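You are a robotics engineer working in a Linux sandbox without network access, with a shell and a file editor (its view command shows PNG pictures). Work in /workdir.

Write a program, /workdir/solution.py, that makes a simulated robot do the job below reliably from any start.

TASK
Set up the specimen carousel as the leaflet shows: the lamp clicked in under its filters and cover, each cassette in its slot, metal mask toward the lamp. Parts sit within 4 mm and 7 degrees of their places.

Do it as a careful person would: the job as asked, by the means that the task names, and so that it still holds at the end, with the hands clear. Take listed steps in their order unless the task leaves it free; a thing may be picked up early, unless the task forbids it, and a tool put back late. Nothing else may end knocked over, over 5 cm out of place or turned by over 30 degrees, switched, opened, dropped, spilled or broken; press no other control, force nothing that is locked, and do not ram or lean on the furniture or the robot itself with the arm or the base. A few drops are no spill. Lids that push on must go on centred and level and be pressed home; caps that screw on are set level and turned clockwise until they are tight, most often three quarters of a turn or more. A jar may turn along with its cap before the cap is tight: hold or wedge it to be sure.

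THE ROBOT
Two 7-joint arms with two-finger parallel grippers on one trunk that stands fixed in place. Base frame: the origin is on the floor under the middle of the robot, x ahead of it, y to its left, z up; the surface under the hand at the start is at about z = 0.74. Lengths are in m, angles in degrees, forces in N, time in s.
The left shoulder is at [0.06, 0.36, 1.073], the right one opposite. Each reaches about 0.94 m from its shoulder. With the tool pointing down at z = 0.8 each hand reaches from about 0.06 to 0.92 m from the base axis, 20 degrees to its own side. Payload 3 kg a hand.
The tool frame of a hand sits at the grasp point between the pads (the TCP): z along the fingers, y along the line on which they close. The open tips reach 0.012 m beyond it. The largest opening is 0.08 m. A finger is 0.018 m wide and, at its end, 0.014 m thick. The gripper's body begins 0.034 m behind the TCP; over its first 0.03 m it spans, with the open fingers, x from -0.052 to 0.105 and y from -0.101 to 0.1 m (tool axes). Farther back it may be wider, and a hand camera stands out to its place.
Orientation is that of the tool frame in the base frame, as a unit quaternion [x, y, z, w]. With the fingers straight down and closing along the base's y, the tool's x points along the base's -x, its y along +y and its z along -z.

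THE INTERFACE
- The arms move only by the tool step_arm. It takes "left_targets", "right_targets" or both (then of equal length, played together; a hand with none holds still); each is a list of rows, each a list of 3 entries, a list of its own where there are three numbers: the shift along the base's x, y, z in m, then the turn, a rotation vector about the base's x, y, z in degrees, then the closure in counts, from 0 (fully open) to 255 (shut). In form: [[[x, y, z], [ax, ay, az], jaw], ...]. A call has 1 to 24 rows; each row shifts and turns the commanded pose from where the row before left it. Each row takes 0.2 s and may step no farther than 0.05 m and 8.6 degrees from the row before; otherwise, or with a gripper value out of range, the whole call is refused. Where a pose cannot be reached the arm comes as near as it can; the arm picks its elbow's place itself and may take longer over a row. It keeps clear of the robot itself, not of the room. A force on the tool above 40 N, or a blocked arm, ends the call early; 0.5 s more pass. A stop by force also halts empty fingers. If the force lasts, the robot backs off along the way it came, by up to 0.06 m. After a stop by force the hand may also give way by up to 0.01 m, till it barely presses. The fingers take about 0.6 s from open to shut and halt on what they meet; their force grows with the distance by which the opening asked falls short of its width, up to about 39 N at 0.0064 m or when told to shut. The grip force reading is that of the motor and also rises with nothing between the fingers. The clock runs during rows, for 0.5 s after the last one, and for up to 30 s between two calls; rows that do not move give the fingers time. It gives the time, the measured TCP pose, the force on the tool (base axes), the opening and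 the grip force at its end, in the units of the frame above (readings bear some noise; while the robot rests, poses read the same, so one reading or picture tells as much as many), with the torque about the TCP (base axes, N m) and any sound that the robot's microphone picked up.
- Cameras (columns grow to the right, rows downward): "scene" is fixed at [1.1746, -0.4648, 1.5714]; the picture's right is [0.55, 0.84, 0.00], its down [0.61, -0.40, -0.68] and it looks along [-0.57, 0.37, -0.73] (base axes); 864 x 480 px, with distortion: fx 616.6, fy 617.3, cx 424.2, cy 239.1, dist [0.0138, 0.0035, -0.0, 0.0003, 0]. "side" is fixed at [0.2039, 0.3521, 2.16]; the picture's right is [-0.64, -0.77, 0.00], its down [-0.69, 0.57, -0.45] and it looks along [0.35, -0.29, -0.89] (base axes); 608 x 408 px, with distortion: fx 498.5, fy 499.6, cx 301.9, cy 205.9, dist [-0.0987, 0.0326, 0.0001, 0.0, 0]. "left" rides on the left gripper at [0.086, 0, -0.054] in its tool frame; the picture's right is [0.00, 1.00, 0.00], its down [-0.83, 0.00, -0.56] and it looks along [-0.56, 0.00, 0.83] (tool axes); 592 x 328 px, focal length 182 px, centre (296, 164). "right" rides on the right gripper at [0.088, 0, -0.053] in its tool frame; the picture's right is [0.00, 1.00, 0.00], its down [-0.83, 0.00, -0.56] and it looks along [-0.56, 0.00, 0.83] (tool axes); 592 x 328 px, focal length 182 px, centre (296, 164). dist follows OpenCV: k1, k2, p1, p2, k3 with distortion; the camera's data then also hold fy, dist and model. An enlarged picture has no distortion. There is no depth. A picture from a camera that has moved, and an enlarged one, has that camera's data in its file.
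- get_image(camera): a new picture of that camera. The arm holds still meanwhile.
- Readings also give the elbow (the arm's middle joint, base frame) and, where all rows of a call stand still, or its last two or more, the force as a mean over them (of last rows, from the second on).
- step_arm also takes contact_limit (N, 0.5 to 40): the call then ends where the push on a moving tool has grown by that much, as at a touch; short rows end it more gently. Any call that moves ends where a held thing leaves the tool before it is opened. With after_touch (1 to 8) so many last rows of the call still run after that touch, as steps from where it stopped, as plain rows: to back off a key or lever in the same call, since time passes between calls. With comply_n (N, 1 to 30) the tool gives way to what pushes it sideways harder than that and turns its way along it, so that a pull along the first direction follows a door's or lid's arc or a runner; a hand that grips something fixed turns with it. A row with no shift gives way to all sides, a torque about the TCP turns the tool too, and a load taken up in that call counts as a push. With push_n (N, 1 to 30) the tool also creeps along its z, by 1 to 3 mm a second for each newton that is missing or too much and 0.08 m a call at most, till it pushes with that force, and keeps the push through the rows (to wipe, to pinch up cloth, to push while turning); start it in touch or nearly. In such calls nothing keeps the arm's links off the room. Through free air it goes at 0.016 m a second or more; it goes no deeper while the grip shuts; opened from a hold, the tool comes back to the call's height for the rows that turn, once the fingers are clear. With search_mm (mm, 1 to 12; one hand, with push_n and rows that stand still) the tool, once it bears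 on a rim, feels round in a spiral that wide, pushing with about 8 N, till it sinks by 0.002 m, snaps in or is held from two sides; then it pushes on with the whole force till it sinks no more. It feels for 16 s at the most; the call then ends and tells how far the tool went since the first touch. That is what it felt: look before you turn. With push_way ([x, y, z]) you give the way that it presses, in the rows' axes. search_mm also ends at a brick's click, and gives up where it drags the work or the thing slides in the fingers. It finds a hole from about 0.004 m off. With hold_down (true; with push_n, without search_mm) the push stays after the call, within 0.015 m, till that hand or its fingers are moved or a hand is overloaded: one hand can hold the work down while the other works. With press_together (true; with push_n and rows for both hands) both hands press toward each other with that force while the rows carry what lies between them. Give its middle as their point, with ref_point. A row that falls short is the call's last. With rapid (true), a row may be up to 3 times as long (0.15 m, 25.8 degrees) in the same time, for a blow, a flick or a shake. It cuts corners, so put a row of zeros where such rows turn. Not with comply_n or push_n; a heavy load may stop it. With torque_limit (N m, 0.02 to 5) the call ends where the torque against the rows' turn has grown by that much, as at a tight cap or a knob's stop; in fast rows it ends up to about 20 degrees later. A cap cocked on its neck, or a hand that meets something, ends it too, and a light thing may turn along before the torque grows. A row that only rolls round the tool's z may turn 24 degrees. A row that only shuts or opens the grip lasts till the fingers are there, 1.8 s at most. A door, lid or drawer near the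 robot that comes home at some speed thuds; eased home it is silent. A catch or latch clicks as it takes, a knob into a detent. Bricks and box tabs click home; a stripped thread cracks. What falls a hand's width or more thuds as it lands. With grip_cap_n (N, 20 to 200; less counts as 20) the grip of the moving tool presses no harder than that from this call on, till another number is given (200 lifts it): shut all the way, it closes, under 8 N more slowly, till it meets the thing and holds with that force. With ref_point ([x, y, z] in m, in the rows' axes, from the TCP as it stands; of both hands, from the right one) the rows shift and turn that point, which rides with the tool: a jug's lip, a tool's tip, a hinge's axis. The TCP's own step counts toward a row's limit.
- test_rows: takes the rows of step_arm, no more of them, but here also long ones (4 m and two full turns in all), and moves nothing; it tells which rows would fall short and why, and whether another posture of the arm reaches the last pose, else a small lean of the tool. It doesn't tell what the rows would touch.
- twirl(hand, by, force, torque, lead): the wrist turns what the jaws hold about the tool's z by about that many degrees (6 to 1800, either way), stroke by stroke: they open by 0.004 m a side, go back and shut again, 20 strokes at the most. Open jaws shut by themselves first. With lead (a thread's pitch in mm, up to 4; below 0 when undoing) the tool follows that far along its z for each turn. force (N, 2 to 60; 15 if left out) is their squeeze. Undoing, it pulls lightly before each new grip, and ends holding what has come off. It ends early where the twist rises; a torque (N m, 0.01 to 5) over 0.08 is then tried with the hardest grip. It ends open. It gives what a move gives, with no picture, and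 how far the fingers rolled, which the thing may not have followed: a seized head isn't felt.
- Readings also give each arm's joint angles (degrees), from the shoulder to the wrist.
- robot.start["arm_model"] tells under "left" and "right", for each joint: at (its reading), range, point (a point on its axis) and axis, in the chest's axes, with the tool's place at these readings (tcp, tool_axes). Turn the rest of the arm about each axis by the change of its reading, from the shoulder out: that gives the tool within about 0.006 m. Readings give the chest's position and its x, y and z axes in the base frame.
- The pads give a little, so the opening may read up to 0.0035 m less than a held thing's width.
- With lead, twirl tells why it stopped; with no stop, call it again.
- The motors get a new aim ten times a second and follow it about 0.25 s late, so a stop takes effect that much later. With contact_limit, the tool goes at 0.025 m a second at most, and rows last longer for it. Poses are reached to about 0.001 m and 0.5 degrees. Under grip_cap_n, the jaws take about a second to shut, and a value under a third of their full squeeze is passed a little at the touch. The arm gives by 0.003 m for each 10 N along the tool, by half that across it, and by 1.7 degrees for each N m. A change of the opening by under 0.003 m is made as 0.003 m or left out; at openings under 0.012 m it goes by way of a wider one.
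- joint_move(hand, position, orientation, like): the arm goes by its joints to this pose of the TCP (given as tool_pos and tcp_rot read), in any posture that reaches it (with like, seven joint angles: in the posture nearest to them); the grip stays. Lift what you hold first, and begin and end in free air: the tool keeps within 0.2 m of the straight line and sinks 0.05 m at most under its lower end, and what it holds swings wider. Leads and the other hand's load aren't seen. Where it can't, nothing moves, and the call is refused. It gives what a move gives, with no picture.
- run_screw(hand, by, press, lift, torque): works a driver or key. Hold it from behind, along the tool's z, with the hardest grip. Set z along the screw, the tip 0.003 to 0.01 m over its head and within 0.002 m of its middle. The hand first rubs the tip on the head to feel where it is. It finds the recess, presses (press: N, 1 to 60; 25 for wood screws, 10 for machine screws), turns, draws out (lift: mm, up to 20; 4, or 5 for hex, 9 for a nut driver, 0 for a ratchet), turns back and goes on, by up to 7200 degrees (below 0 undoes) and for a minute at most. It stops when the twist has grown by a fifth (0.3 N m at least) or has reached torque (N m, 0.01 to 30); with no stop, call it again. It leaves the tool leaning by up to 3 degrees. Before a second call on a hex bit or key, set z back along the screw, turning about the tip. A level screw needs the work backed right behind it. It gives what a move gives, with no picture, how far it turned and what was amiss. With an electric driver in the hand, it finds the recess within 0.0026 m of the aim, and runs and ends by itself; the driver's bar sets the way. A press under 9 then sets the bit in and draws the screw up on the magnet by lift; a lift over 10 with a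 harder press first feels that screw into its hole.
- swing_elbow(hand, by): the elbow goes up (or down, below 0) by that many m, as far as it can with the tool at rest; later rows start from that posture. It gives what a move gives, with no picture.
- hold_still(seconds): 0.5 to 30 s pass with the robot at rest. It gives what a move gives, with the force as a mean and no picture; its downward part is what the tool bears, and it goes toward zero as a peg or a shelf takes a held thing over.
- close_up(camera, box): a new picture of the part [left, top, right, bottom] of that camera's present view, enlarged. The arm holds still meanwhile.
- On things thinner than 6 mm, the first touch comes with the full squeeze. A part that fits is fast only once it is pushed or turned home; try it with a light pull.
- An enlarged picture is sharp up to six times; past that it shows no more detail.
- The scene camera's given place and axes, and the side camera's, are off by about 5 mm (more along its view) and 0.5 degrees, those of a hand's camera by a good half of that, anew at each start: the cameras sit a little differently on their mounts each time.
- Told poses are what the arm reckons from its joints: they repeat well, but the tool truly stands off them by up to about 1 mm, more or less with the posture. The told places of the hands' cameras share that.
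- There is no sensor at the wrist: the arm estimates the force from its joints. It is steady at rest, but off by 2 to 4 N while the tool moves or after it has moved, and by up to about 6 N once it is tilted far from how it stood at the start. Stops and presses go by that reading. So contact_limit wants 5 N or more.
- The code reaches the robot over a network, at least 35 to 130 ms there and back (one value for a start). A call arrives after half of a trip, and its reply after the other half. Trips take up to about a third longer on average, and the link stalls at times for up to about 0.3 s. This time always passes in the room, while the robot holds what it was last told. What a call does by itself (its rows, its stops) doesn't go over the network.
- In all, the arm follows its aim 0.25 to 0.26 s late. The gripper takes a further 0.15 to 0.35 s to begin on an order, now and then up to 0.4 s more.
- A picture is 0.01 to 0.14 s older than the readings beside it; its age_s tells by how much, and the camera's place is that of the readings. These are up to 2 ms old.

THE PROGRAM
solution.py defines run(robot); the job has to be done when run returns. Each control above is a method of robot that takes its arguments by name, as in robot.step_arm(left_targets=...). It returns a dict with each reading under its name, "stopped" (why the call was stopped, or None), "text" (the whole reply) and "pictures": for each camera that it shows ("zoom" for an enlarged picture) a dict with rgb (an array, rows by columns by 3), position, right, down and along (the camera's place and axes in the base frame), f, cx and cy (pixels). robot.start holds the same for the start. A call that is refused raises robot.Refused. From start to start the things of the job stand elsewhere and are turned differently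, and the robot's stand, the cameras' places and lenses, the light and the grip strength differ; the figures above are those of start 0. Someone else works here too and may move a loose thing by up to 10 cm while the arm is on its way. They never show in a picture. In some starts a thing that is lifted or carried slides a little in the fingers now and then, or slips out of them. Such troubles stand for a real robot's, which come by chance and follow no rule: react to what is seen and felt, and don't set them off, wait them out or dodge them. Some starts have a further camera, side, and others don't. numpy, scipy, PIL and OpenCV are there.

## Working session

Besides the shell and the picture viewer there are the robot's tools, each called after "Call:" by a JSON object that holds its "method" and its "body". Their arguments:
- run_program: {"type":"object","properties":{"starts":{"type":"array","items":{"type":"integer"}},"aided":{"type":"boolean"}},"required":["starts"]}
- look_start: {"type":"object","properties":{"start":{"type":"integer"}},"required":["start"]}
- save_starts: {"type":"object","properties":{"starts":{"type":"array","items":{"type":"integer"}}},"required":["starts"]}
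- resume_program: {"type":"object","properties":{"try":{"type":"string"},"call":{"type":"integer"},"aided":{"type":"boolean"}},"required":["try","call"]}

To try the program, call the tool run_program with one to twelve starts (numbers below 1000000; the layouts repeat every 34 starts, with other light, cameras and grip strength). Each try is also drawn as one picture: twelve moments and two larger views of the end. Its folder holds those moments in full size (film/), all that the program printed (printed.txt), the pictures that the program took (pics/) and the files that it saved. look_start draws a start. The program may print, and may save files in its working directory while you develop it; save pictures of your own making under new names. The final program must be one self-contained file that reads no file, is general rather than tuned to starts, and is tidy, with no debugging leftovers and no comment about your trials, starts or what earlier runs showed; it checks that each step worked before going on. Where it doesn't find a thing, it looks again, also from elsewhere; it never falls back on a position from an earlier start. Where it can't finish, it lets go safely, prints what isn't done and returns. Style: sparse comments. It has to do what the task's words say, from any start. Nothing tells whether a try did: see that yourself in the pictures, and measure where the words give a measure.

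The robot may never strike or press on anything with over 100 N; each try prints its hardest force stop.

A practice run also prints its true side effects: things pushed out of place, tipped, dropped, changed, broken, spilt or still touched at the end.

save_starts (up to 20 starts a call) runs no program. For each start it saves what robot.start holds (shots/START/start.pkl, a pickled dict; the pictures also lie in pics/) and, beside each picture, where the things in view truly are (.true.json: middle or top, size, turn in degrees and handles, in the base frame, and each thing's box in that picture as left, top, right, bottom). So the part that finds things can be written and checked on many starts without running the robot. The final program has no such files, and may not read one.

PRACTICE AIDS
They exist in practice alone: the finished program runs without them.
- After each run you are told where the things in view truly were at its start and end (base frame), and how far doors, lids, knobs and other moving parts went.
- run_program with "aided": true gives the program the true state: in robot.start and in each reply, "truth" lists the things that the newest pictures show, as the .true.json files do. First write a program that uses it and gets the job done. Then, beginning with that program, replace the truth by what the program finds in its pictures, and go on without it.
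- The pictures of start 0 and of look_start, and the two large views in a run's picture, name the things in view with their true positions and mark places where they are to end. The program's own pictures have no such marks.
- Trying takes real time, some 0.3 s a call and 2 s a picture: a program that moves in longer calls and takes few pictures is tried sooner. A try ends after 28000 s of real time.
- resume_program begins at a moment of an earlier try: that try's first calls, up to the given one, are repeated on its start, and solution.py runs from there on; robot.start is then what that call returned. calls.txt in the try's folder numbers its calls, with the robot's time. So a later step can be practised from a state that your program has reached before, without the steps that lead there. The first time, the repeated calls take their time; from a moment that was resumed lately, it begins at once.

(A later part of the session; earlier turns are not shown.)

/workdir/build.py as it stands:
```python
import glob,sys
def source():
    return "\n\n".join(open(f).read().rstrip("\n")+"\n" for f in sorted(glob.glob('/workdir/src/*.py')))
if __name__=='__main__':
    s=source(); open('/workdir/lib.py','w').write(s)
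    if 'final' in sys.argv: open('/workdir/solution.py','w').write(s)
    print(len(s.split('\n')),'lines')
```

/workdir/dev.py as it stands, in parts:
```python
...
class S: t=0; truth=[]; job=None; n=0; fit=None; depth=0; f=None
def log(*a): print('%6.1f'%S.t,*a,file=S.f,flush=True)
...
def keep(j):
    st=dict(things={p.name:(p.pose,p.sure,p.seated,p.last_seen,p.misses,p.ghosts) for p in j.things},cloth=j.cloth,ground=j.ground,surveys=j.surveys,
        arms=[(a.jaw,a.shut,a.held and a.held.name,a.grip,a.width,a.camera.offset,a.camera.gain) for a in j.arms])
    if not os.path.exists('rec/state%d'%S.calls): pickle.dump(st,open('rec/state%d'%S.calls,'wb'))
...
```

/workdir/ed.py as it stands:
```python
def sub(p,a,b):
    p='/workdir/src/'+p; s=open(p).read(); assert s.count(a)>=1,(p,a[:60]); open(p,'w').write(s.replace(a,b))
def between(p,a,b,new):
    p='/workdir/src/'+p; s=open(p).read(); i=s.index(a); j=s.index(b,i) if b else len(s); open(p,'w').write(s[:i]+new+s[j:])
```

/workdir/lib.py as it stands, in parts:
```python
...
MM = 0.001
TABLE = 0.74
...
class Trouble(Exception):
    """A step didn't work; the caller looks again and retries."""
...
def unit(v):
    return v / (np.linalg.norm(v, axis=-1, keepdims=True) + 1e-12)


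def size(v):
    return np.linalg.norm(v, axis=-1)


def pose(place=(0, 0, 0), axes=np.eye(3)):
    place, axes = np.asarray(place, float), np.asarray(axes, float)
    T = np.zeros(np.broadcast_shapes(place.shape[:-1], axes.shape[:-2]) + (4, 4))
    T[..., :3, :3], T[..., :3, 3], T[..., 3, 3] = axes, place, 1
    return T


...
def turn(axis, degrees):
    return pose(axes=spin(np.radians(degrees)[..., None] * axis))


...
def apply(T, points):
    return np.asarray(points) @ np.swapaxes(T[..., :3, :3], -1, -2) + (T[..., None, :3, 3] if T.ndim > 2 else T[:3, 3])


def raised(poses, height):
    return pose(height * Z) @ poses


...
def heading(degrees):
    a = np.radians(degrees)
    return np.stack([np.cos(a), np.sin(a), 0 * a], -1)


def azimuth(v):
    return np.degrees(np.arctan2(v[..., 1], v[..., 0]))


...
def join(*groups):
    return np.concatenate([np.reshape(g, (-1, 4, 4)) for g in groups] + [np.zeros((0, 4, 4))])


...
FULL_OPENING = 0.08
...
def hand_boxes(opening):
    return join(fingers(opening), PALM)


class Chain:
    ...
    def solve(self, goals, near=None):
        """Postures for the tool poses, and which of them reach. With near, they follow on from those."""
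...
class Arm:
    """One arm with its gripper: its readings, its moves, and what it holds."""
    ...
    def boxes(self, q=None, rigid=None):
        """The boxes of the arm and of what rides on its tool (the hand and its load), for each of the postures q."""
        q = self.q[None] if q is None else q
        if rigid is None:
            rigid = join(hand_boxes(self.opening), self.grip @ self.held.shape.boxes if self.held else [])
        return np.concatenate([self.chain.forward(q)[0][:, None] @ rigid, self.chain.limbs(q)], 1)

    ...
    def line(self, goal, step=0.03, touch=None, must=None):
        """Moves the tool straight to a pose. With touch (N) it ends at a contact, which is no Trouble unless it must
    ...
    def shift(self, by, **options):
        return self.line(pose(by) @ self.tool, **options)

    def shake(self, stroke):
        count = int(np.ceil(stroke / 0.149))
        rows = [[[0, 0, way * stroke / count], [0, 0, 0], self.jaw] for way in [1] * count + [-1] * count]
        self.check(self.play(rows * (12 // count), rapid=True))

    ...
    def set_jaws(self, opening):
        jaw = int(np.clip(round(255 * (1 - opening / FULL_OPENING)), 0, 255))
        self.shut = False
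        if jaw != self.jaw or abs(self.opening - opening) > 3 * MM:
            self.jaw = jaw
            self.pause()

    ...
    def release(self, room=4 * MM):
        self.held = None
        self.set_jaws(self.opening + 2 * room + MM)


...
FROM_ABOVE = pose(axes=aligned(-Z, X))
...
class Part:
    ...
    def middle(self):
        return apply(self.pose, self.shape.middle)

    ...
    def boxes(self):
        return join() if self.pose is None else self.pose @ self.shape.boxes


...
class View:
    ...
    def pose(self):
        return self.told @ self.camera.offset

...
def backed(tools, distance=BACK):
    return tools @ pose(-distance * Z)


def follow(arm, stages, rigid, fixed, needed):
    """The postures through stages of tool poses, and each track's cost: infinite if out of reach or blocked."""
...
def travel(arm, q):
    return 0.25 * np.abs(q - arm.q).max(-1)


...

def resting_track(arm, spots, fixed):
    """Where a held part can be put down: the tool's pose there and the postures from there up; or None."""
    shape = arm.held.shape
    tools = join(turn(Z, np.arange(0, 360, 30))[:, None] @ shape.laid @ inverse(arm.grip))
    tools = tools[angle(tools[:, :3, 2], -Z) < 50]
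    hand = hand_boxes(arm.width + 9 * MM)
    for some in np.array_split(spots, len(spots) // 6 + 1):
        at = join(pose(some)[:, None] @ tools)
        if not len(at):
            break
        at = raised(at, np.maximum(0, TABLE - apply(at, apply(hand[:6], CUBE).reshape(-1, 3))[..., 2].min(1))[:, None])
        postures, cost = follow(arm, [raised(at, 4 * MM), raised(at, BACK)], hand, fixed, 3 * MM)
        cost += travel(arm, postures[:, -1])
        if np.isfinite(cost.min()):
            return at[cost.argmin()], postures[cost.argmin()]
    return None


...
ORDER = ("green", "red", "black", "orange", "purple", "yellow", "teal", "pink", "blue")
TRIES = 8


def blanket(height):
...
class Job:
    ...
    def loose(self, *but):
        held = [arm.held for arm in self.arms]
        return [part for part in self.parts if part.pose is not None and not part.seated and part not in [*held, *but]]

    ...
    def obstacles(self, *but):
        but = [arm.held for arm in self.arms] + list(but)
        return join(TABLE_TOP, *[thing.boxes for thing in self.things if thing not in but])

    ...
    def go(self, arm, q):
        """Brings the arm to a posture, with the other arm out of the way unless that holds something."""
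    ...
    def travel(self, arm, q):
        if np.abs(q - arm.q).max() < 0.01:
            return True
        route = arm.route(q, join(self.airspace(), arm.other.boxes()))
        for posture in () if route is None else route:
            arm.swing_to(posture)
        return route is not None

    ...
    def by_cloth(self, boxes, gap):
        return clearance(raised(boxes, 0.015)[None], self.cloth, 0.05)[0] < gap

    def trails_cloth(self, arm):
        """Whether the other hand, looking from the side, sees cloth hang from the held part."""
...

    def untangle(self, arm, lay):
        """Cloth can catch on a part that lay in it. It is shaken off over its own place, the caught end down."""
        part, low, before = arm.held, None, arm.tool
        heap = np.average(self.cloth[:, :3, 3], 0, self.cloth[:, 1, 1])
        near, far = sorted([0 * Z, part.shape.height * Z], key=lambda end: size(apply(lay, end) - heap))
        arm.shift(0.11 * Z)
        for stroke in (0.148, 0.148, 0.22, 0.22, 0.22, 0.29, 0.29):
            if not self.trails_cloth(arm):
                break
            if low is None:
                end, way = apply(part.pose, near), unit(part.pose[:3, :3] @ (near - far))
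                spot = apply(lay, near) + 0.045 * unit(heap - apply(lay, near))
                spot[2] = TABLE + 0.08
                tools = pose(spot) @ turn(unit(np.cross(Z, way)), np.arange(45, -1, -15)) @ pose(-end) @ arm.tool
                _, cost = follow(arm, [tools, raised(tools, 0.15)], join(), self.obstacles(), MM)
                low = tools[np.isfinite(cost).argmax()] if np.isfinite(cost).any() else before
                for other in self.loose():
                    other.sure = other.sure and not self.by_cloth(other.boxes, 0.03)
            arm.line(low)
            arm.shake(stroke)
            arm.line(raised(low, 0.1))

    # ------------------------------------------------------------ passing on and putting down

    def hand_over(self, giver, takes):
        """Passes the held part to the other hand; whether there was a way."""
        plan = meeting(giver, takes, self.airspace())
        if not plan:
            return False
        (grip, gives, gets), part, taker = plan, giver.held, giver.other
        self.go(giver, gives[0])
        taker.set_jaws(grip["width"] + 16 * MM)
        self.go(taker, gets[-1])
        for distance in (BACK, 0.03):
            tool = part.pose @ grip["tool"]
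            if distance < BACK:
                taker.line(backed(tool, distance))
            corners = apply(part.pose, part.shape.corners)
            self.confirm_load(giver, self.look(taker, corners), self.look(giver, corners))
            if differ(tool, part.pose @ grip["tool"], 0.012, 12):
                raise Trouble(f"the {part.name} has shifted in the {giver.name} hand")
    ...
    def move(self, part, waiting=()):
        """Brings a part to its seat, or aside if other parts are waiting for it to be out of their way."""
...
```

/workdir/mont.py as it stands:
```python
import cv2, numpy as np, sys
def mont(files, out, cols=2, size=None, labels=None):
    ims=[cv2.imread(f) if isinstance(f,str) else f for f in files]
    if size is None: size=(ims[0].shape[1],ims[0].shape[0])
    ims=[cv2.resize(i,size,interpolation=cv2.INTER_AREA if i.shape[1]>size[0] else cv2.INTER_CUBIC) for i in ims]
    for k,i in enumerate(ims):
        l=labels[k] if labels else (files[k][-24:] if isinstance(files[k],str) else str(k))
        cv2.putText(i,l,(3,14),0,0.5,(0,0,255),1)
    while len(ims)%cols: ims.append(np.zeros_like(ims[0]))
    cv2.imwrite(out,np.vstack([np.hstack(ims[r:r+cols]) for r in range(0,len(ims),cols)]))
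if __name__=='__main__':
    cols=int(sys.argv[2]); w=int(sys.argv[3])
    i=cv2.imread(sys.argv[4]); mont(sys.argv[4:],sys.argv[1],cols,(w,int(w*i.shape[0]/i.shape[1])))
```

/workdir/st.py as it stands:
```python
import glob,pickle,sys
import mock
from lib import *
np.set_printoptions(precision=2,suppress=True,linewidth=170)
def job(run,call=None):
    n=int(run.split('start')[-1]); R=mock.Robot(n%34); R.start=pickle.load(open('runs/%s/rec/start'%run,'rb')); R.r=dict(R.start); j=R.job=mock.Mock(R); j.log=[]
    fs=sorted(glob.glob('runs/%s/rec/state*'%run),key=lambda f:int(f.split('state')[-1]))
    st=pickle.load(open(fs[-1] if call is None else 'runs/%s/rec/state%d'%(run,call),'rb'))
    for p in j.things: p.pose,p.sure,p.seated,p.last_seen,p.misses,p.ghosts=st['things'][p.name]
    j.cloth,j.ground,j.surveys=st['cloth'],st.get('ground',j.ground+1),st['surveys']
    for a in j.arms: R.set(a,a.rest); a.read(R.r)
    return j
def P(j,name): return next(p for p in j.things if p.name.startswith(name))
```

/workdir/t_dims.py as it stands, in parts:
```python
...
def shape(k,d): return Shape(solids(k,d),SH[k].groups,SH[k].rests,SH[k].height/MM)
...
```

```bash
cd /workdir; grep -n "MOVE\|!!\|trails\|close_on\|way_out\|step_arm stopped in.*40\|hand_over\|put_down" runs/031_start36/log.txt | awk -F: '{print $2 $3}' | sed -n '/yellow/,$p' | cut -c1-130 | head -40; grep -n "MOVE.*yellow" -A14 runs/031_start41/log.txt | cut -c1-140 | head -20; python3 mont.py v/a.png 4 360 runs/031_start36/rec/trail*True.png; cat xc.py
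```

```text
 650.3 MOVE #547 yellow cassette []
 658.8   close_on #552 left yellow cassette cost 2.0 w 31 open 43 tip [3.5 0.  8. ] z [10.  0. -0.]
 671.8 !! the yellow cassette slipped out of the left hand
 672.8 MOVE #562 yellow cassette []
 697.0   close_on #598 left yellow cassette cost 1.9 w 31 open 43 tip [7. 0. 8.] z [10.  0. -0.]
 705.9     way_out [ 0.  0. 20.] [ 21.8 -45.    0. ]
 712.8 !! the yellow cassette slipped out of the left hand
 716.6 MOVE #610 yellow cassette []
 739.2   close_on #646 left yellow cassette cost 0.3 w 38 open 50 tip [ 7.  0. 32.] z [10.  0. -0.]
 754.7     trails_cloth True
 765.5     trails_cloth True
 775.2     trails_cloth True
 785.6     trails_cloth True
 796.0     trails_cloth True
 805.7     trails_cloth True
 815.5     trails_cloth True
 853.9   hand_over None
 853.9 !! the right hand missed the yellow cassette
 853.9 MOVE #714 yellow cassette ['carousel']
 866.6   put_down True
 866.6 MOVE #721 yellow cassette []
 870.4   close_on #725 left yellow cassette cost 1.1 w 38 open 50 tip [ 6.7 -1.2 32. ] z [ 9.8 -1.7 -0. ]
 907.0   hand_over None
 907.0 !! the right hand missed the yellow cassette
 907.0 MOVE #752 yellow cassette ['carousel']
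 920.7   put_down True
 920.7 MOVE #759 yellow cassette []
 928.6   close_on #764 right yellow cassette cost 0.6 w 38 open 50 tip [ 3.5  0.  50. ] z [10.  0. -0.]
 971.2   hand_over None
 971.2 !! the left hand missed the yellow cassette
 971.2 MOVE #792 yellow cassette ['carousel']
 984.8   put_down True
 984.8 MOVE #799 yellow cassette []
 993.9   close_on #804 left yellow cassette cost 0.9 w 38 open 49 tip [ 6.7  1.2 50. ] z [ 9.8  1.7 -0. ]
1028.5   hand_over None
1028.5 !! the right hand missed the yellow cassette
1028.5 MOVE #832 yellow cassette ['carousel']
1042.2   put_down True
1042.2 MOVE #839 yellow cassette []
1045.7   close_on #843 left yellow cassette cost 0.0 w 38 open 49 tip [ 7.  0. 50.] z [10.  0. -0.]
192: 622.2 MOVE #508 yellow cassette []
193: 622.2 MOVE #508 blue cassette ['yellow cassette']
194- 630.1   93 sight blue s0.71 q0.76/0.76 n181 moved 1.1 0.3 err [ 0.7 -2.   0.8] tilt 80.0/80 yaw 0.6 
195- 630.1   close_on #513 right blue cassette cost 2.1 w 38 open 45 tip [ 3.5  0.  23. ] z [10.  0. -0.]
196- 634.2   94 sight blue s0.83 q0.80/0.78 n361 moved 0.2 0.3 err [ 0.6 -1.8  0.8] tilt 79.9/80 yaw 0.5 
197- 638.5     grasp right 37.3/37.5 True
198- 645.5     trails_cloth False
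199- 645.5   95 sight_load blue s0.71 q0.68/0.68 n175 moved 0.4 0.3 err [ 0.6 -1.1  0.8] tilt 80.0/80 yaw 0.4 
200- 651.2   96 sight_load blue s0.72 q0.50/0.50 n175 moved 0.5 0.5 err [ 0.3 -0.5  0.5] tilt 89.8/90 yaw -0.1 
201- 658.8   97 sight blue s0.75 q0.63/0.63 n181 moved 0.4 0.6 err [ 0.5 -0.5 -0.2] tilt 89.2/89 yaw -0.0 
202- 658.8   put_down True
203- 663.5   98 sight yellow s0.68 q0.69/0.69 n171 moved 1.3 179.2 err [ 1.  -1.9  1.2] tilt 89.7/90 yaw 0.1 
204- 663.5   close_on #538 right yellow cassette cost 0.5 w 38 open 49 tip [ 6.8  0.  51.8] z [9.7 0.  2.6]
205- 668.9   99 sight yellow s0.78 q0.71/0.68 n352 moved 0.2 0.3 err [ 1.  -1.8  1.4] tilt 89.4/90 yaw 0.1 
206- 673.2     grasp right 37.5/37.5 True
207- 680.9     trails_cloth True
# cloth experiments
import dev
from dev import *
from mont import mont
def prepare(j,robot):
    j.begin()
    y=next(p for p in j.cassettes if p.name.startswith('yellow'))
    l0=Job.lift_out
    def lift(j,arm):
        if arm.held is y: keep(j); print('state',S.calls); raise Enough
        l0(j,arm)
    Job.lift_out=lift
    j.install(y)
ims=[];lab=[]
def snap(j,robot,arm,tag):
    c=robot.start['pictures']['scene']; p=np.r_[arm.tool[:2,3],0.8]+[0,0.05*np.sign(arm.tool[1,3]),0]
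    l=np.array([c['right'],c['down'],c['along']])@(p-c['position']); u=np.array([c['cx'],c['cy']])+c['f']*l[:2]/l[2]; r=c['f']/l[2]*0.25
    H,W=c['rgb'].shape[:2]; e=np.array([r,r*H/W]); lo=np.clip(u-e,0,[W,H]-2*e)
    ims.append(robot.close_up(camera='scene',box=[int(x) for x in(*lo,*(lo+2*e))])['pictures']['zoom']['rgb'][...,::-1].copy())
    tee=[t['centre'] for t in S.truth if 'shirt' in t['name']]
    ims.append(j.look(arm,arm.held.middle+CUBE*0.08).rgb[...,::-1].copy()); tee+=[t['centre'] for t in S.truth if 'shirt' in t['name']]
    lab.extend([tag+' '+str(tee[:1]),tag]); mont(ims,'/workdir/v/x%s.png'%os.getcwd().split('start')[-1],4,(385,214),lab)
def tilt(arm,deg):
    p=arm.held; end=apply(p.pose,0.112*Z); axis=unit(np.cross(Z,p.pose[:3,2]))
    R=pose(end)@turn(axis,np.linspace(0,deg,int(deg/4)+2))@pose(-end)
    arm.through(R@arm.tool)
def e1(j,robot):
    arm=[a for a in j.arms if a.held][0]; p=arm.held; arm.pause()
    snap(j,robot,arm,'start')
    arm.shift(0.004*Z); tilt(arm,45); snap(j,robot,arm,'tilt')
    arm.shift(-0.04*p.pose[:3,2],step=0.006); snap(j,robot,arm,'pull40')
    arm.shift(-0.04*p.pose[:3,2],step=0.006); snap(j,robot,arm,'pull80')
    arm.shift(0.05*Z,step=0.006); snap(j,robot,arm,'up50')
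    robot.hold_still(seconds=5); snap(j,robot,arm,'wait')
def shake(arm,v,w=(0,0,0),n=4):
    v,w=np.array(v,float),np.array(w,float); z=[[0,0,0],[0,0,0],arm.jaw]
    rows=[[(s*v).tolist(),(s*w).tolist(),arm.jaw] for s in (1,-1)]*n
    r=arm.play(rows,rapid=True); log(r['stopped'])
def e2(j,robot):
    arm=[a for a in j.arms if a.held][0]; p=arm.held; arm.pause()
    arm.shift(0.02*Z); arm.shift(-0.04*p.pose[:3,2]+0.05*Z,step=0.02); snap(j,robot,arm,'lift')
    y,z=p.pose[:3,1],p.pose[:3,2]
    shake(arm,0.06*Z); snap(j,robot,arm,'z60')
    shake(arm,-0.08*z); snap(j,robot,arm,'axis80')
    shake(arm,0.08*y); snap(j,robot,arm,'side80')
    shake(arm,0*Z,25*Z); snap(j,robot,arm,'yaw25')
    shake(arm,0.14*Z,n=3); snap(j,robot,arm,'z140')
def strokes(arm,h,n):
    k=int(np.ceil(h/0.149)); rows=([[[0,0,h/k],[0,0,0],arm.jaw]]*k+[[[0,0,-h/k],[0,0,0],arm.jaw]]*k)*n
    r=arm.play(rows,rapid=True); log(r['stopped'],r['time'])
def e3(j,robot):
    arm=[a for a in j.arms if a.held][0]; p=arm.held; arm.pause()
    arm.shift(0.04*Z); tilt(arm,40); snap(j,robot,arm,'lift')
    strokes(arm,0.148,12); snap(j,robot,arm,'148x12')
    strokes(arm,0.148,12); snap(j,robot,arm,'148x12')
    strokes(arm,0.22,6); snap(j,robot,arm,'220x6')
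    strokes(arm,0.296,6); snap(j,robot,arm,'296x6')
    arm.shift(0.1*Z); snap(j,robot,arm,'up')
```

View /workdir/v/a.png

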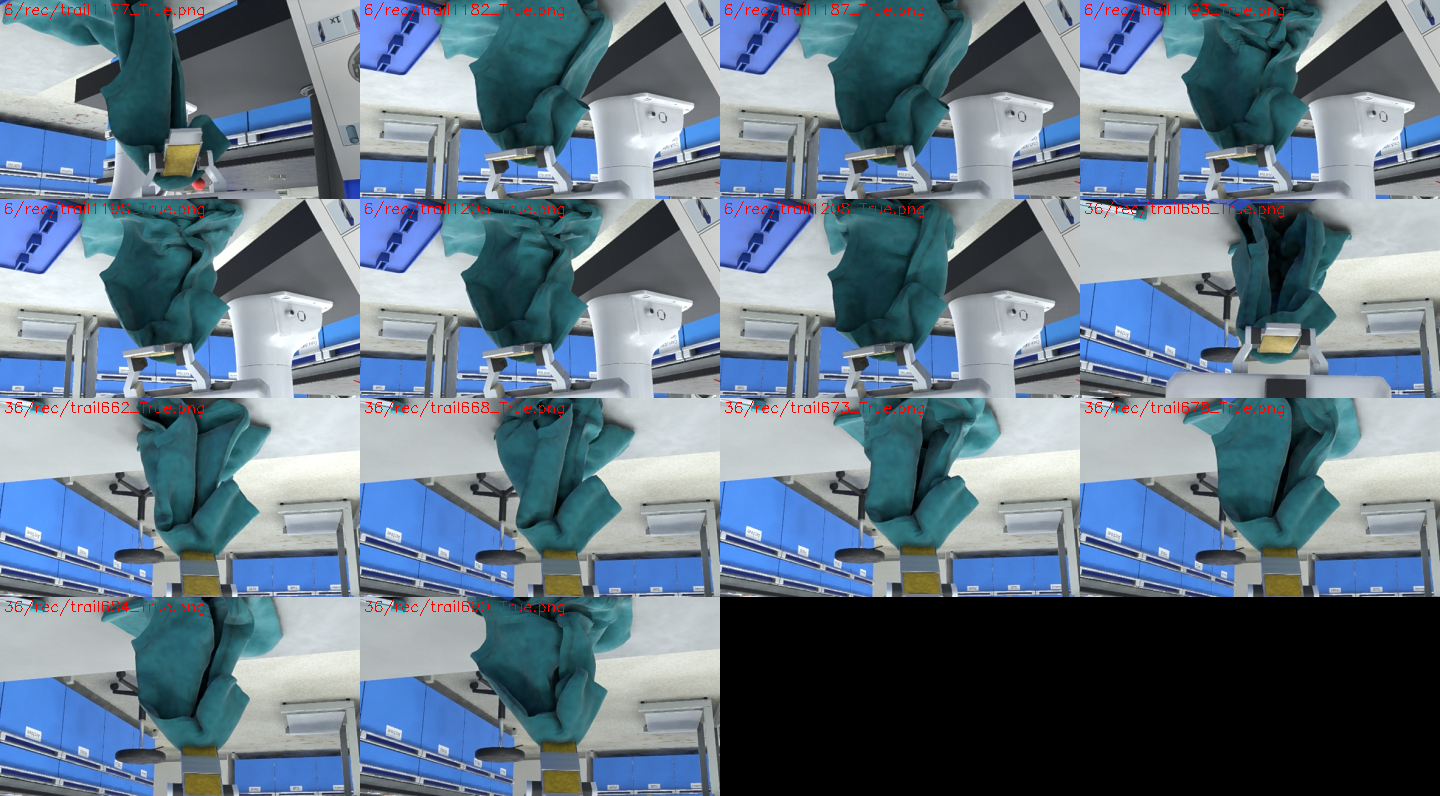

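```bash
cd /workdir; cat > e1.py <<'E'
from ed import *
between('g_job.py','''    def untangle(''','''    # ------------------------------------------------------------ passing on''','''    def untangle(self, arm, lay):
        """Cloth can catch on a part that lay in it. It is taken off over its own place, the caught end down."""
        part, low, before = arm.held, None, arm.tool
        heap = np.average(self.cloth[:, :3, 3], 0, self.cloth[:, 1, 1])
        near, far = sorted([0 * Z, part.shape.height * Z], key=lambda end: size(apply(lay, end) - heap))
        arm.shift(0.11 * Z)
        for stroke in STROKES:
            if not self.trails_cloth(arm):
                return
            if low is None:
                end, way = apply(part.pose, near), unit(part.pose[:3, :3] @ (near - far))
                spot = apply(lay, near) + 0.045 * unit(heap - apply(lay, near))
                spot[2] = TABLE + 0.08
                tools = pose(spot) @ turn(unit(np.cross(Z, way)), np.arange(45, -1, -15)) @ pose(-end) @ arm.tool
                _, cost = follow(arm, [tools, raised(tools, 0.15)], join(), self.obstacles(), MM)
                low = tools[np.isfinite(cost).argmax()] if np.isfinite(cost).any() else before
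                for other in self.loose():
                    other.sure = other.sure and not self.by_cloth(other.boxes, 0.03)
            if stroke or not self.strip(arm, low, near):
                arm.line(low)
                arm.shake(stroke or 0.22)
            arm.line(raised(low, 0.1))

    def strip(self, arm, low, end):
        """The other hand holds the cloth that hangs from an end of the held part, while that is drawn out of it;
        whether there was a way."""
        helper, plan = arm.other, stripping_track(arm, low, end, self.obstacles())
        if not plan:
            return False
        hang, tool, posture = plan
        arm.line(hang)
        helper.set_jaws(FULL_OPENING)
        self.go(helper, posture)
        helper.line(tool, step=0.015, touch=10)
        helper.set_jaws(0)
        try:
            way = unit(arm.held.middle - apply(arm.held.pose, end) + 0.03 * Z)
            arm.shift(0.12 * way, step=0.006, touch=22)
        finally:
            helper.set_jaws(FULL_OPENING)
            helper.line(backed(helper.tool, 0.1))
        return True

''')
sub('g_job.py','''TRIES = 8
''','''TRIES = 8
STROKES = (0, 0, 0.22, 0, 0.29)
''')
sub('f_plan.py','''def resting_track(''','''def stripping_track(arm, low, end, fixed):
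    """How the other hand gets at what hangs from an end of a held part: this tool's pose, not far from the given one,
    the other's, and the posture before that; or None."""
    helper = arm.other
    towards = azimuth(low[:3, 3] - helper.chain.points[1])
    swing, slope, roll, drop = np.array(list(itertools.product(
        range(-45, 46, 15), (0, 15, 30), (0, 180), (0.035, 0.05)))).T
    axes = turn(Z, towards + swing) @ turn(Y, slope - 90) @ FROM_ABOVE @ turn(Z, roll) @ pose(0.012 * Z)
    for nearer, up in itertools.product((0, 0.04, 0.08, 0.12), (0.06, 0.1, 0.14)):
        hang = pose(up * Z - nearer * heading(towards)) @ low
        q, reached = arm.chain.solve(hang[None], arm.q)
        tools = pose(apply(hang @ arm.grip, end) - drop[:, None] * Z) @ axes
        postures, cost = follow(helper, [tools, backed(tools, 0.1)], hand_boxes(FULL_OPENING),
                                join(fixed, arm.boxes(q)), 6 * MM)
        cost += 50 * drop + slope / 30 + travel(helper, postures[:, -1])
        if reached[0] and np.isfinite(cost.min()):
            return hang, tools[cost.argmin()], postures[cost.argmin(), -1]
    return None


def resting_track(''')
E
python3 e1.py; python3 build.py; cat > t_strip.py <<'E'
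from st import *
import lib,time
for run,call in (('031_start36',547),('031_start41',508)):
    j=job(run,call); y=P(j,'yellow'); j.log=['']
    if run.endswith('41'): P(j,'blue').pose=None
    s0=lib.stripping_track
    def st_(*a):
        t=time.time(); r=s0(*a); print(run,'low',a[1][:3,3],a[1][:3,2],'->',r and (r[0][:3,3]-a[1][:3,3],r[1][:3,3],r[1][:3,2],r[1][:3,0],np.degrees(r[2]).round()),time.time()-t); return r
    lib.stripping_track=st_; n=[0]
    def tc(a): n[0]+=1; return n[0]<2
    j.trails_cloth=tc
    try: j.move(y)
    except Trouble as t: print(t)
    print(j.log); lib.stripping_track=s0
E
python3 t_strip.py; ls runs/020_start2/rec/state* | tr '\n' ' ' | sed 's/runs.020_start2.rec.//g'; grep -A6 "MOVE #522" runs/020_start2/log.txt | cut -c1-140
```

```text
2309 lines
031_start36 low [0.54 0.31 0.9 ] [-0.36 -0.63 -0.69] -> (array([0.  , 0.  , 0.14]), array([0.57, 0.37, 0.92]), array([ 0.99,  0.16, -0.  ]), array([0., 0., 1.]), array([  79.,   59.,  -13.,   72., -101.,   63.,  -45.])) 0.22247982025146484
no clear way for the left arm
['', 'yellow:L']
031_start41 low [ 0.68 -0.33  0.86] [ 0.    0.78 -0.62] -> (array([-0.05,  0.06,  0.14]), array([ 0.63, -0.33,  0.91]), array([ 0.2 , -0.98, -0.  ]), array([-0.,  0., -1.]), array([  19.,   54.,   29.,   87.,  121.,   46., -160.])) 0.8306968212127686
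['', 'yellow:R>.']
state110 state136 state162 state189 state197 state269 state311 state366 state456 state478 state522 state596 state603 state614 state622 state666 state673 state682 state726 state82  646.8 MOVE #522 yellow cassette []
 655.5   96 sight yellow s0.63 q0.52/0.52 n186 moved 1.0 0.6 err [0.  1.  0.9] tilt 88.4/88 yaw -0.2 
 655.5   close_on #527 left yellow cassette cost 1.2 w 38 open 50 tip [ 3.5  0.  77. ] z [10.  0. -0.]
 659.6   97 sight yellow s0.73 q0.53/0.50 n372 moved 0.1 0.9 err [-0.   0.9  0.8] tilt 88.6/88 yaw -0.3 
 663.9     grasp left 37.0/37.5 True
 663.9     way_out [ 0.  0. 20.] [ 14.4 -33.    0. ]
 674.5     trails_cloth True
```

```bash
cd /workdir; cat > xs.py <<'E'
import dev
from dev import *
from mont import mont
ims=[];lab=[]
def snap(j,robot,p,tag):
    c=robot.start['pictures']['scene']
    l=np.array([c['right'],c['down'],c['along']])@(p-c['position']); u=np.array([c['cx'],c['cy']])+c['f']*l[:2]/l[2]; r=c['f']/l[2]*0.33
    H,W=c['rgb'].shape[:2]; e=np.array([r,r*H/W]); lo=np.clip(u-e,0,[W,H]-2*e)
    ims.append(robot.close_up(camera='scene',box=[int(x) for x in(*lo,*(lo+2*e))])['pictures']['zoom']['rgb'][...,::-1].copy())
    tee=[t['centre'] for t in S.truth if 'shirt' in t['name']]
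    lab.append(tag+' '+str(tee[:1])); mont(ims,'/workdir/v/x%s.png'%os.getcwd().split('start')[-1],3,(480,267),lab)
def job(j,robot):
    y=next(p for p in j.cassettes if p.name.startswith('yellow')); p=y.middle+[0.03,0.05*np.sign(y.middle[1]),0.1]
    snap(j,robot,p,'start')
    s0=Job.strip; j0=Arm.set_jaws; on=[0]
    def jaws(a,o):
        if on[0] and o>0.07 and a.opening<0.07 and on[0]>1: snap(j,robot,p,'pulled')
        if on[0] and o==0: snap(j,robot,p,'at')
        j0(a,o)
        if on[0] and o==0: on[0]=2; log('cloth grip',a.opening); snap(j,robot,p,'shut')
    Arm.set_jaws=jaws
    def strip(j,*a):
        on[0]=1; log('STRIP',S.calls); keep(j); r=s0(j,*a); on[0]=0; snap(j,robot,p,'after %s'%r); return r
    Job.strip=strip
    def stop(j,*a): snap(j,robot,p,'end'); raise Enough
    Job.hand_over=stop
    lib.STROKES=(0,0)
    j.move(y)
E
cat > solution.py <<'E'
import sys; sys.path.insert(0,'/workdir')
import dev,xs,os
def run(robot): dev.run(robot,state={2:('020_start2',522),41:('031_start41',508)}[int(os.getcwd().split('start')[-1])],job=xs.job)
E
```

```text
(no output)
```

Call:
{"method": "resume_program", "body": {"try": "020_start2", "call": 522, "aided": true}}

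```text
start 2: the program ran to its end; ended at 723 s after 47 calls; force stops 0; side effects: lc yellow is still touched; picture: runs/032_start2/film.png
truly, at the start (base frame, m): specimen carousel middle [0.68, -0.092, 0.769], turned -167.0 degrees; panel cassette middle [0.494, 0.223, 0.76], turned 94.0 degrees; swatch cassette middle [0.657, 0.164, 0.756], turned 144.0 degrees; swatch cassette middle [0.756, 0.139, 0.754], turned -131.0 degrees; swatch cassette middle [0.526, 0.276, 0.756], turned 159.0 degrees; swatch cassette middle [0.484, 0.031, 0.746], turned -101.0 degrees; swatch cassette middle [0.55, 0.092, 0.753], turned 156.0 degrees; swatch cassette middle [0.628, 0.214, 0.765], turned 34.0 degrees; swatch cassette middle [0.645, 0.047, 0.758], turned 16.0 degrees; swatch cassette middle [0.791, 0.251, 0.75], turned 55.0 degrees; narrow filter middle [0.66, -0.315, 0.792], turned 52.0 degrees; wide filter middle [0.693, -0.407, 0.801], turned 88.0 degrees; lamp cover middle [0.547, -0.307, 0.759], turned 78.0 degrees; xenon lamp middle [0.588, -0.403, 0.791], turned 88.0 degrees; parts tray middle [0.615, 0.16, 0.75], turned 78.0 degrees; leaflet middle [0.364, -0.427, 0.873], turned 89.0 degrees
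truly, at the end (base frame, m): specimen carousel middle [0.68, -0.092, 0.769], turned -167.0 degrees; panel cassette middle [0.638, -0.031, 0.83], turned 33.0 degrees; swatch cassette middle [0.608, -0.072, 0.83], turned 73.0 degrees; swatch cassette middle [0.611, -0.124, 0.83], turned 113.0 degrees; swatch cassette middle [0.546, 0.336, 0.957], turned 155.0 degrees; swatch cassette middle [0.698, -0.168, 0.83], turned -166.0 degrees; swatch cassette middle [0.74, -0.139, 0.83], turned -127.0 degrees; swatch cassette middle [0.626, 0.216, 0.764], turned 35.0 degrees; swatch cassette middle [0.645, 0.048, 0.758], turned 16.0 degrees; swatch cassette middle [0.791, 0.252, 0.75], turned 53.0 degrees; narrow filter middle [0.68, -0.094, 0.829], turned 73.0 degrees; wide filter middle [0.68, -0.094, 0.831], turned 138.0 degrees; lamp cover middle [0.679, -0.094, 0.893], turned 131.0 degrees; xenon lamp middle [0.68, -0.094, 0.83], turned 108.0 degrees; teal t-shirt middle [0.568, 0.395, 0.777], its own corners (two of the hem, then the upper outer ends) [[0.556, 0.426, 0.744], [0.551, 0.401, 0.741], [0.539, 0.322, 0.776], [0.672, 0.409, 0.742]], the middle of its top edge [0.566, 0.3, 0.755], 19% lying open; parts tray middle [0.615, 0.16, 0.75], turned 78.0 degrees
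```

```bash
cd /workdir; cut -c1-170 runs/032_start2/log.txt | tail -16
```

```text
 647.1 MOVE #1 yellow cassette []
 659.3   1 sight yellow s0.61 q0.52/0.52 n186 moved 1.2 1.4 err [0.  0.6 0.7] tilt 88.5/88 yaw -0.2 
 659.3   close_on #6 left yellow cassette cost 1.5 w 38 open 50 tip [ 3.5  0.  77. ] z [10.  0. -0.]
 663.4   2 sight yellow s0.71 q0.53/0.50 n372 moved 0.2 0.7 err [-0.   0.6  0.5] tilt 88.6/88 yaw -0.2 
 667.8     grasp left 37.1/37.5 True
 667.8     way_out [ 0.  0. 14.] [-13.1 -33.5   0. ]
 678.1     trails_cloth True
 678.1 STRIP 18
 692.6 cloth grip 0.0065
 696.1    #26 step_arm stopped in row 12 (left hand): the force on the tool changed by as much as was asked; the  [] [array([ 0.8,  1.9, -4.4])]
 703.5     trails_cloth True
 703.5 STRIP 33
 715.0 cloth grip 0.005
 717.9    #40 step_arm stopped in row 9 (left hand): the force on the tool changed by as much as was asked; the c [] [array([-0.7,  0.6, -0.2])]
 722.7   3 sight_load yellow s0.71 q0.50/0.50 n178 moved 4.5 9.1 err [0.2 1.8 0.6] tilt 142.6/143 yaw -0.6 
 722.7 STOP Enough()
```

View /workdir/v/x2.png

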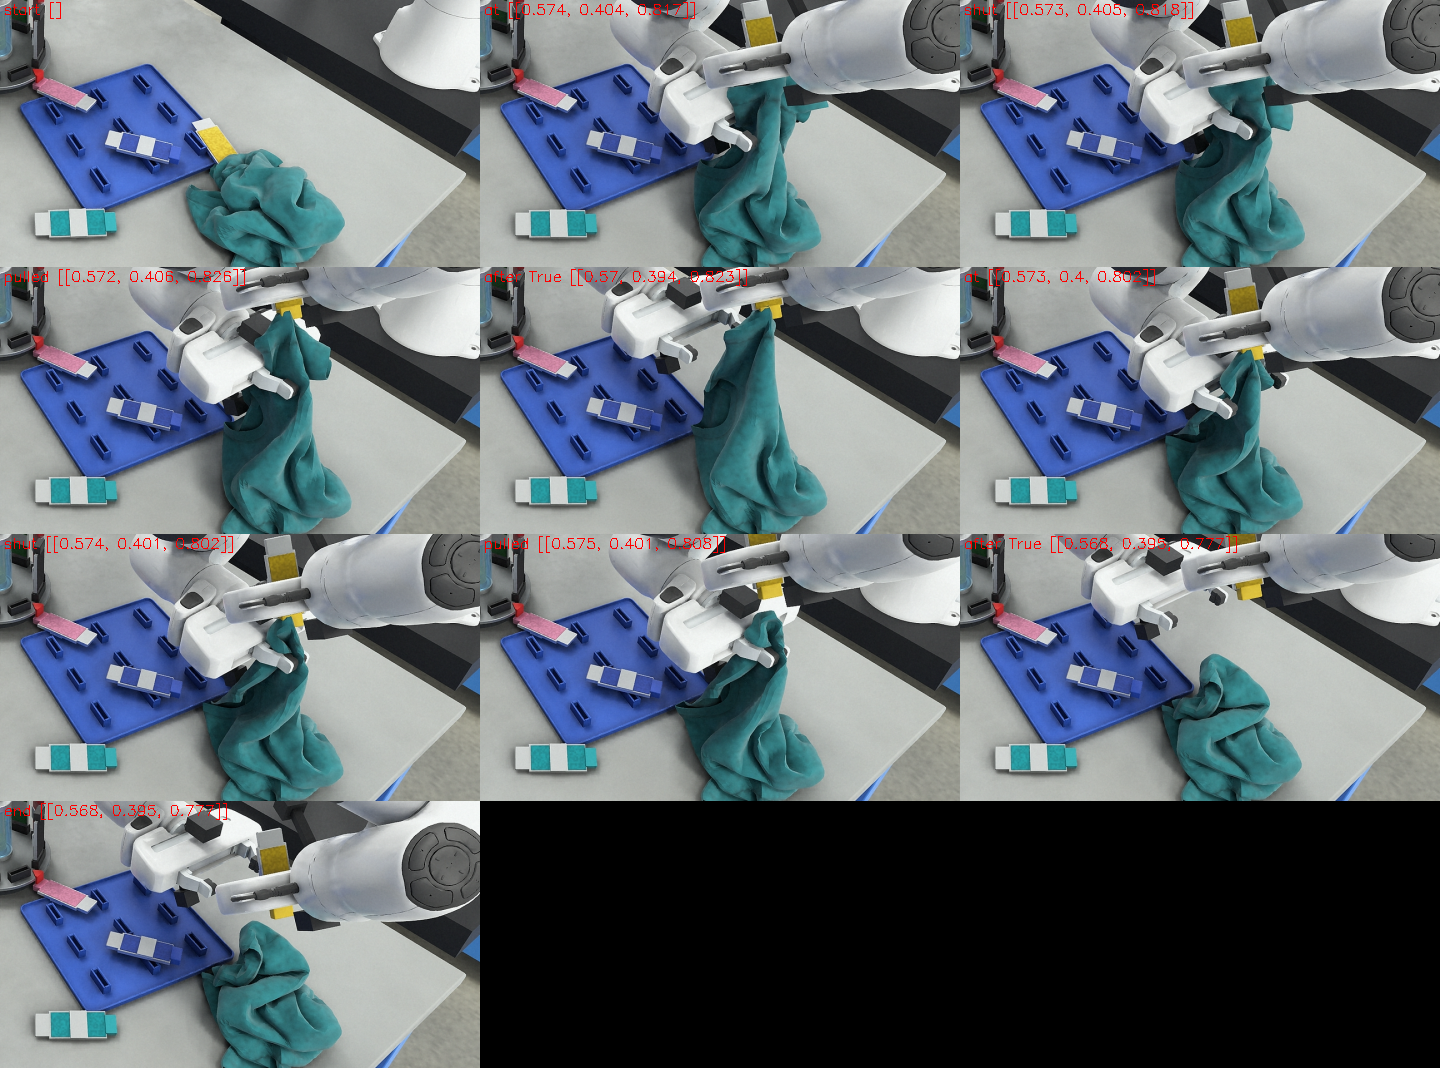

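```bash
cd /workdir; cat > e1.py <<'E'
from ed import *
between('g_job.py','''    def untangle(''','''    # ------------------------------------------------------------ passing on''','''    def untangle(self, arm, lay):
        """Cloth can catch on a part that lay in it. It is taken off over its own place, the caught end down."""
        part, before = arm.held, arm.tool
        arm.shift(0.11 * Z)
        if not self.trails_cloth(arm):
            return
        heap = np.average(self.cloth[:, :3, 3], 0, self.cloth[:, 1, 1])
        near, far = sorted([0 * Z, part.shape.height * Z], key=lambda end: size(apply(lay, end) - heap))
        end, way = apply(part.pose, near), unit(part.pose[:3, :3] @ (near - far))
        spot = np.r_[(apply(lay, near) + 0.045 * unit(heap - apply(lay, near)))[:2], TABLE + 0.08]
        tools = pose(spot) @ turn(unit(np.cross(Z, way)), np.arange(45, -1, -15)) @ pose(-end) @ arm.tool
        _, cost = follow(arm, [tools, raised(tools, 0.15)], join(), self.obstacles(), MM)
        low = tools[np.isfinite(cost).argmax()] if np.isfinite(cost).any() else before
        for other in self.loose():
            other.sure = other.sure and not self.by_cloth(other.boxes, 0.03)
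        for tried in range(6):
            if tried == 3 or not self.strip(arm, low, near):
                arm.line(low)
                arm.shake(0.22)
            arm.line(raised(low, 0.11))
            if not self.trails_cloth(arm):
                return
        arm.line(raised(low, -0.03), touch=8)
        arm.release()
        part.stuck = True
        raise Trouble(f"the {part.name} is caught in the cloth")

    def strip(self, arm, low, end):
        """The other hand holds the cloth that hangs from an end of the held part, while that is drawn out of it;
        whether there was a way."""
        helper, plan = arm.other, stripping_track(arm, low, end, self.obstacles())
        if not plan:
            return False
        hang, pull, tool, posture = plan
        arm.line(hang)
        helper.set_jaws(FULL_OPENING)
        try:
            self.go(helper, posture)
        except Trouble:
            return False
        helper.line(tool, step=0.015, touch=10)
        helper.set_jaws(0)
        try:
            arm.shift(pull, step=0.005, touch=23)
        finally:
            helper.set_jaws(FULL_OPENING)
            helper.line(backed(helper.tool, 0.1))
        return True

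''')
sub('g_job.py','''STROKES = (0, 0, 0.22, 0, 0.29)
''','')
between('f_plan.py','''def stripping_track(''','''def resting_track(''','''def stripping_track(arm, low, end, fixed):
    """How the other hand gets at what hangs from an end of a held part: this tool's pose, not far from the given one,
    its pull from there, the other tool's pose, and the posture before that; or None."""
    helper, towards = arm.other, azimuth(low[:3, 3] - arm.other.chain.points[1])
    swing, slope, roll, drop = np.array(list(itertools.product(
        range(-45, 46, 15), (0, 15, 30), (0, 180), (0.035, 0.05)))).T
    axes = turn(Z, towards + swing) @ turn(Y, slope - 90) @ FROM_ABOVE @ turn(Z, roll) @ pose(0.012 * Z)
    pull = 0.12 * unit((low @ arm.grip)[:3, :3] @ (arm.held.shape.middle - end) + 0.02 * Z)
    for nearer, up in itertools.product((0, 0.04, 0.08, 0.12), (0.06, 0.1, 0.14)):
        hang = pose(up * Z - nearer * heading(towards)) @ low
        q, reached = arm.chain.solve(pose(np.outer((0, 0.5, 1), pull)) @ hang, arm.q)
        tools = pose(apply(hang @ arm.grip, end) - drop[:, None] * Z) @ axes
        postures, cost = follow(helper, [tools, backed(tools, 0.1)], hand_boxes(FULL_OPENING),
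                                join(fixed, arm.boxes(q)), 6 * MM)
        cost += 50 * drop + slope / 30 + travel(helper, postures[:, -1])
        if reached.all() and np.isfinite(cost.min()):
            return hang, pull, tools[cost.argmin()], postures[cost.argmin(), -1]
    return None


''')
sub('../xs.py','    lib.STROKES=(0,0)\n','')
sub('../t_strip.py','r[1][:3,3],r[1][:3,2],r[1][:3,0],np.degrees(r[2])','r[2][:3,3],r[2][:3,2],r[2][:3,0],np.degrees(r[3])')
sub('../t_strip.py',"(('031_start36',547),","(('020_start2',522),('031_start36',547),")
E
python3 e1.py; python3 build.py; python3 t_strip.py
```

```text
2314 lines
020_start2 low [0.55 0.35 0.85] [-0.33 -0.6  -0.72] -> (array([0.  , 0.  , 0.14]), array([0.56, 0.38, 0.91]), array([ 0.08,  1.  , -0.  ]), array([ 0., -0., -1.]), array([  28.,   54.,   24.,   85.,  120.,   48., -156.])) 0.2838742733001709
['', 'yellow:L>.']
031_start36 low [0.54 0.31 0.9 ] [-0.36 -0.63 -0.69] -> (array([0.  , 0.  , 0.14]), array([0.57, 0.37, 0.92]), array([ 0.99,  0.16, -0.  ]), array([0., 0., 1.]), array([  79.,   59.,  -13.,   72., -101.,   63.,  -45.])) 0.31006383895874023Traceback (most recent call last):
  File "/workdir/t_strip.py", line 12, in <module>
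    try: j.move(y)
         ~~~~~~^^^
  File "/workdir/lib.py", line 2227, in move
    self.pick(part, ends, list(waiting))
    ~~~~~~~~~^^^^^^^^^^^^^^^^^^^^^^^^^^^
  File "/workdir/lib.py", line 1873, in pick
    self.lift_out(arm)
    ~~~~~~~~~~~~~^^^^^
  File "/workdir/lib.py", line 1905, in lift_out
    self.untangle(arm, lay)
    ~~~~~~~~~~~~~^^^^^^^^^^
  File "/workdir/lib.py", line 1964, in untangle
    arm.shake(0.22)
    ~~~~~~~~~^^^^^^
  File "/workdir/lib.py", line 392, in shake
    self.check(self.play(rows * (12 // count), rapid=True))
               ~~~~~~~~~^^^^^^^^^^^^^^^^^^^^^^^^^^^^^^^^^^
  File "/workdir/lib.py", line 345, in play
    return self.call(self.robot.step_arm, **{self.name + "_targets": rows}, **options)
           ~~~~~~~~~^^^^^^^^^^^^^^^^^^^^^^^^^^^^^^^^^^^^^^^^^^^^^^^^^^^^^^^^^^^^^^^^^^
  File "/workdir/lib.py", line 337, in call
    reply = control(**arguments)
  File "/workdir/mock.py", line 24, in step_arm
    assert size(np.array(sh))<=0.05 and size(np.array(sw))<=8.6
           ^^^^^^^^^^^^^^^^^^^^^^^^^^^^^^^^^^^^^^^^^^^^^^^^^^^^
AssertionError
```

Call:
{"method": "resume_program", "body": {"try": "031_start41", "call": 508, "aided": true}}

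```text
start 41: the program ran to its end; ended at 713 s after 59 calls; force stops 0; side effects: lc yellow is still touched; picture: runs/033_start41/film.png
truly, at the start (base frame, m): specimen carousel middle [0.638, 0.089, 0.769], turned 12.0 degrees; panel cassette middle [0.772, -0.121, 0.759], turned 71.0 degrees; swatch cassette middle [0.776, -0.187, 0.754], turned 32.0 degrees; swatch cassette middle [0.562, -0.103, 0.764], turned -173.0 degrees; swatch cassette middle [0.662, -0.278, 0.757], turned 1.0 degrees; swatch cassette middle [0.59, -0.206, 0.751], turned -160.0 degrees; swatch cassette middle [0.483, -0.137, 0.752], turned 119.0 degrees; swatch cassette middle [0.669, -0.241, 0.76], turned -9.0 degrees; swatch cassette middle [0.643, -0.124, 0.757], turned -84.0 degrees; swatch cassette middle [0.538, -0.294, 0.754], turned -46.0 degrees; narrow filter middle [0.669, 0.345, 0.792], turned -111.0 degrees; wide filter middle [0.535, 0.386, 0.801], turned -87.0 degrees; lamp cover middle [0.716, 0.265, 0.759], turned 38.0 degrees; xenon lamp middle [0.639, 0.392, 0.791], turned -87.0 degrees; parts tray middle [0.635, -0.16, 0.75], turned -90.0 degrees; parts tray middle [0.613, 0.335, 0.749], turned -87.0 degrees
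truly, at the end (base frame, m): specimen carousel middle [0.638, 0.089, 0.769], turned 12.0 degrees; panel cassette middle [0.678, 0.026, 0.83], turned -148.0 degrees; swatch cassette middle [0.71, 0.067, 0.83], turned -108.0 degrees; swatch cassette middle [0.708, 0.118, 0.83], turned -68.0 degrees; swatch cassette middle [0.676, -0.337, 0.97], turned 0.0 degrees; swatch cassette middle [0.623, 0.165, 0.83], turned 12.0 degrees; swatch cassette middle [0.578, 0.137, 0.83], turned 52.0 degrees; swatch cassette middle [0.389, -0.029, 0.746], turned 0.0 degrees; swatch cassette middle [0.644, -0.123, 0.756], turned -84.0 degrees; swatch cassette middle [0.54, -0.295, 0.753], turned -47.0 degrees; narrow filter middle [0.638, 0.09, 0.829], turned -134.0 degrees; wide filter middle [0.638, 0.091, 0.831], turned -107.0 degrees; lamp cover middle [0.637, 0.091, 0.893], turned 9.0 degrees; xenon lamp middle [0.638, 0.09, 0.83], turned -116.0 degrees; teal t-shirt middle [0.65, -0.385, 0.768], its own corners (two of the hem, then the upper outer ends) [[0.691, -0.427, 0.746], [0.697, -0.402, 0.741], [0.633, -0.334, 0.791], [0.577, -0.421, 0.741]], the middle of its top edge [0.683, -0.298, 0.743], 23% lying open; parts tray middle [0.636, -0.16, 0.75], turned -90.0 degrees
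```

```bash
cd /workdir; cut -c1-150 runs/033_start41/log.txt | tail -9; sed -n 20,30p mock.py
```

```text
 668.1   close_on #31 right yellow cassette cost 0.5 w 38 open 49 tip [ 6.8  0.  51.8] z [9.7 0.  2.6]
 673.1   7 sight yellow s0.79 q0.72/0.68 n352 moved 0.1 0.2 err [ 0.7 -1.7  1.4] tilt 89.3/90 yaw 0.1 
 677.2     grasp right 37.5/37.5 True
 684.6     trails_cloth True
 684.6 STRIP 42
 698.8 cloth grip 0.0062
 712.8     trails_cloth False
 712.8   8 sight_load yellow s0.72 q0.54/0.54 n182 moved 1.1 0.9 err [ 0.3 -1.6 -0.1] tilt 134.8/135 yaw 0.4 
 712.8 STOP Enough()
    def step_arm(s,left_targets=None,right_targets=None,contact_limit=None,rapid=False,**k):
        arm=s.job.arms[0 if left_targets else 1]; rows=left_targets or right_targets; T=arm.tool.copy(); q=arm.q
        assert len(rows)<=24
        for sh,sw,j in rows:
            assert size(np.array(sh))<=0.05 and size(np.array(sw))<=8.6
            T=pose(T[:3,3]+sh,spin(np.radians(sw))@T[:3,:3]); s.t+=max(0.2,size(np.array(sh))/0.025*bool(contact_limit))
        lo,hi=arm.chain.low.copy(),arm.chain.high.copy(); arm.chain.low=lo-0.09; arm.chain.high=hi+0.09
        q,ok=arm.chain.solve(T[None],q[None]); arm.chain.low,arm.chain.high=lo,hi
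        s.set(arm,q[0]); s.t+=0.6
        s.r[arm.name+'_opening']=(s.width if s.r[arm.name+'_opening']>s.width and not arm.held else s.r[arm.name+'_opening']) if (s.grasping or arm.held) else 0.08*(1-j/255)
        return s.reply()
```

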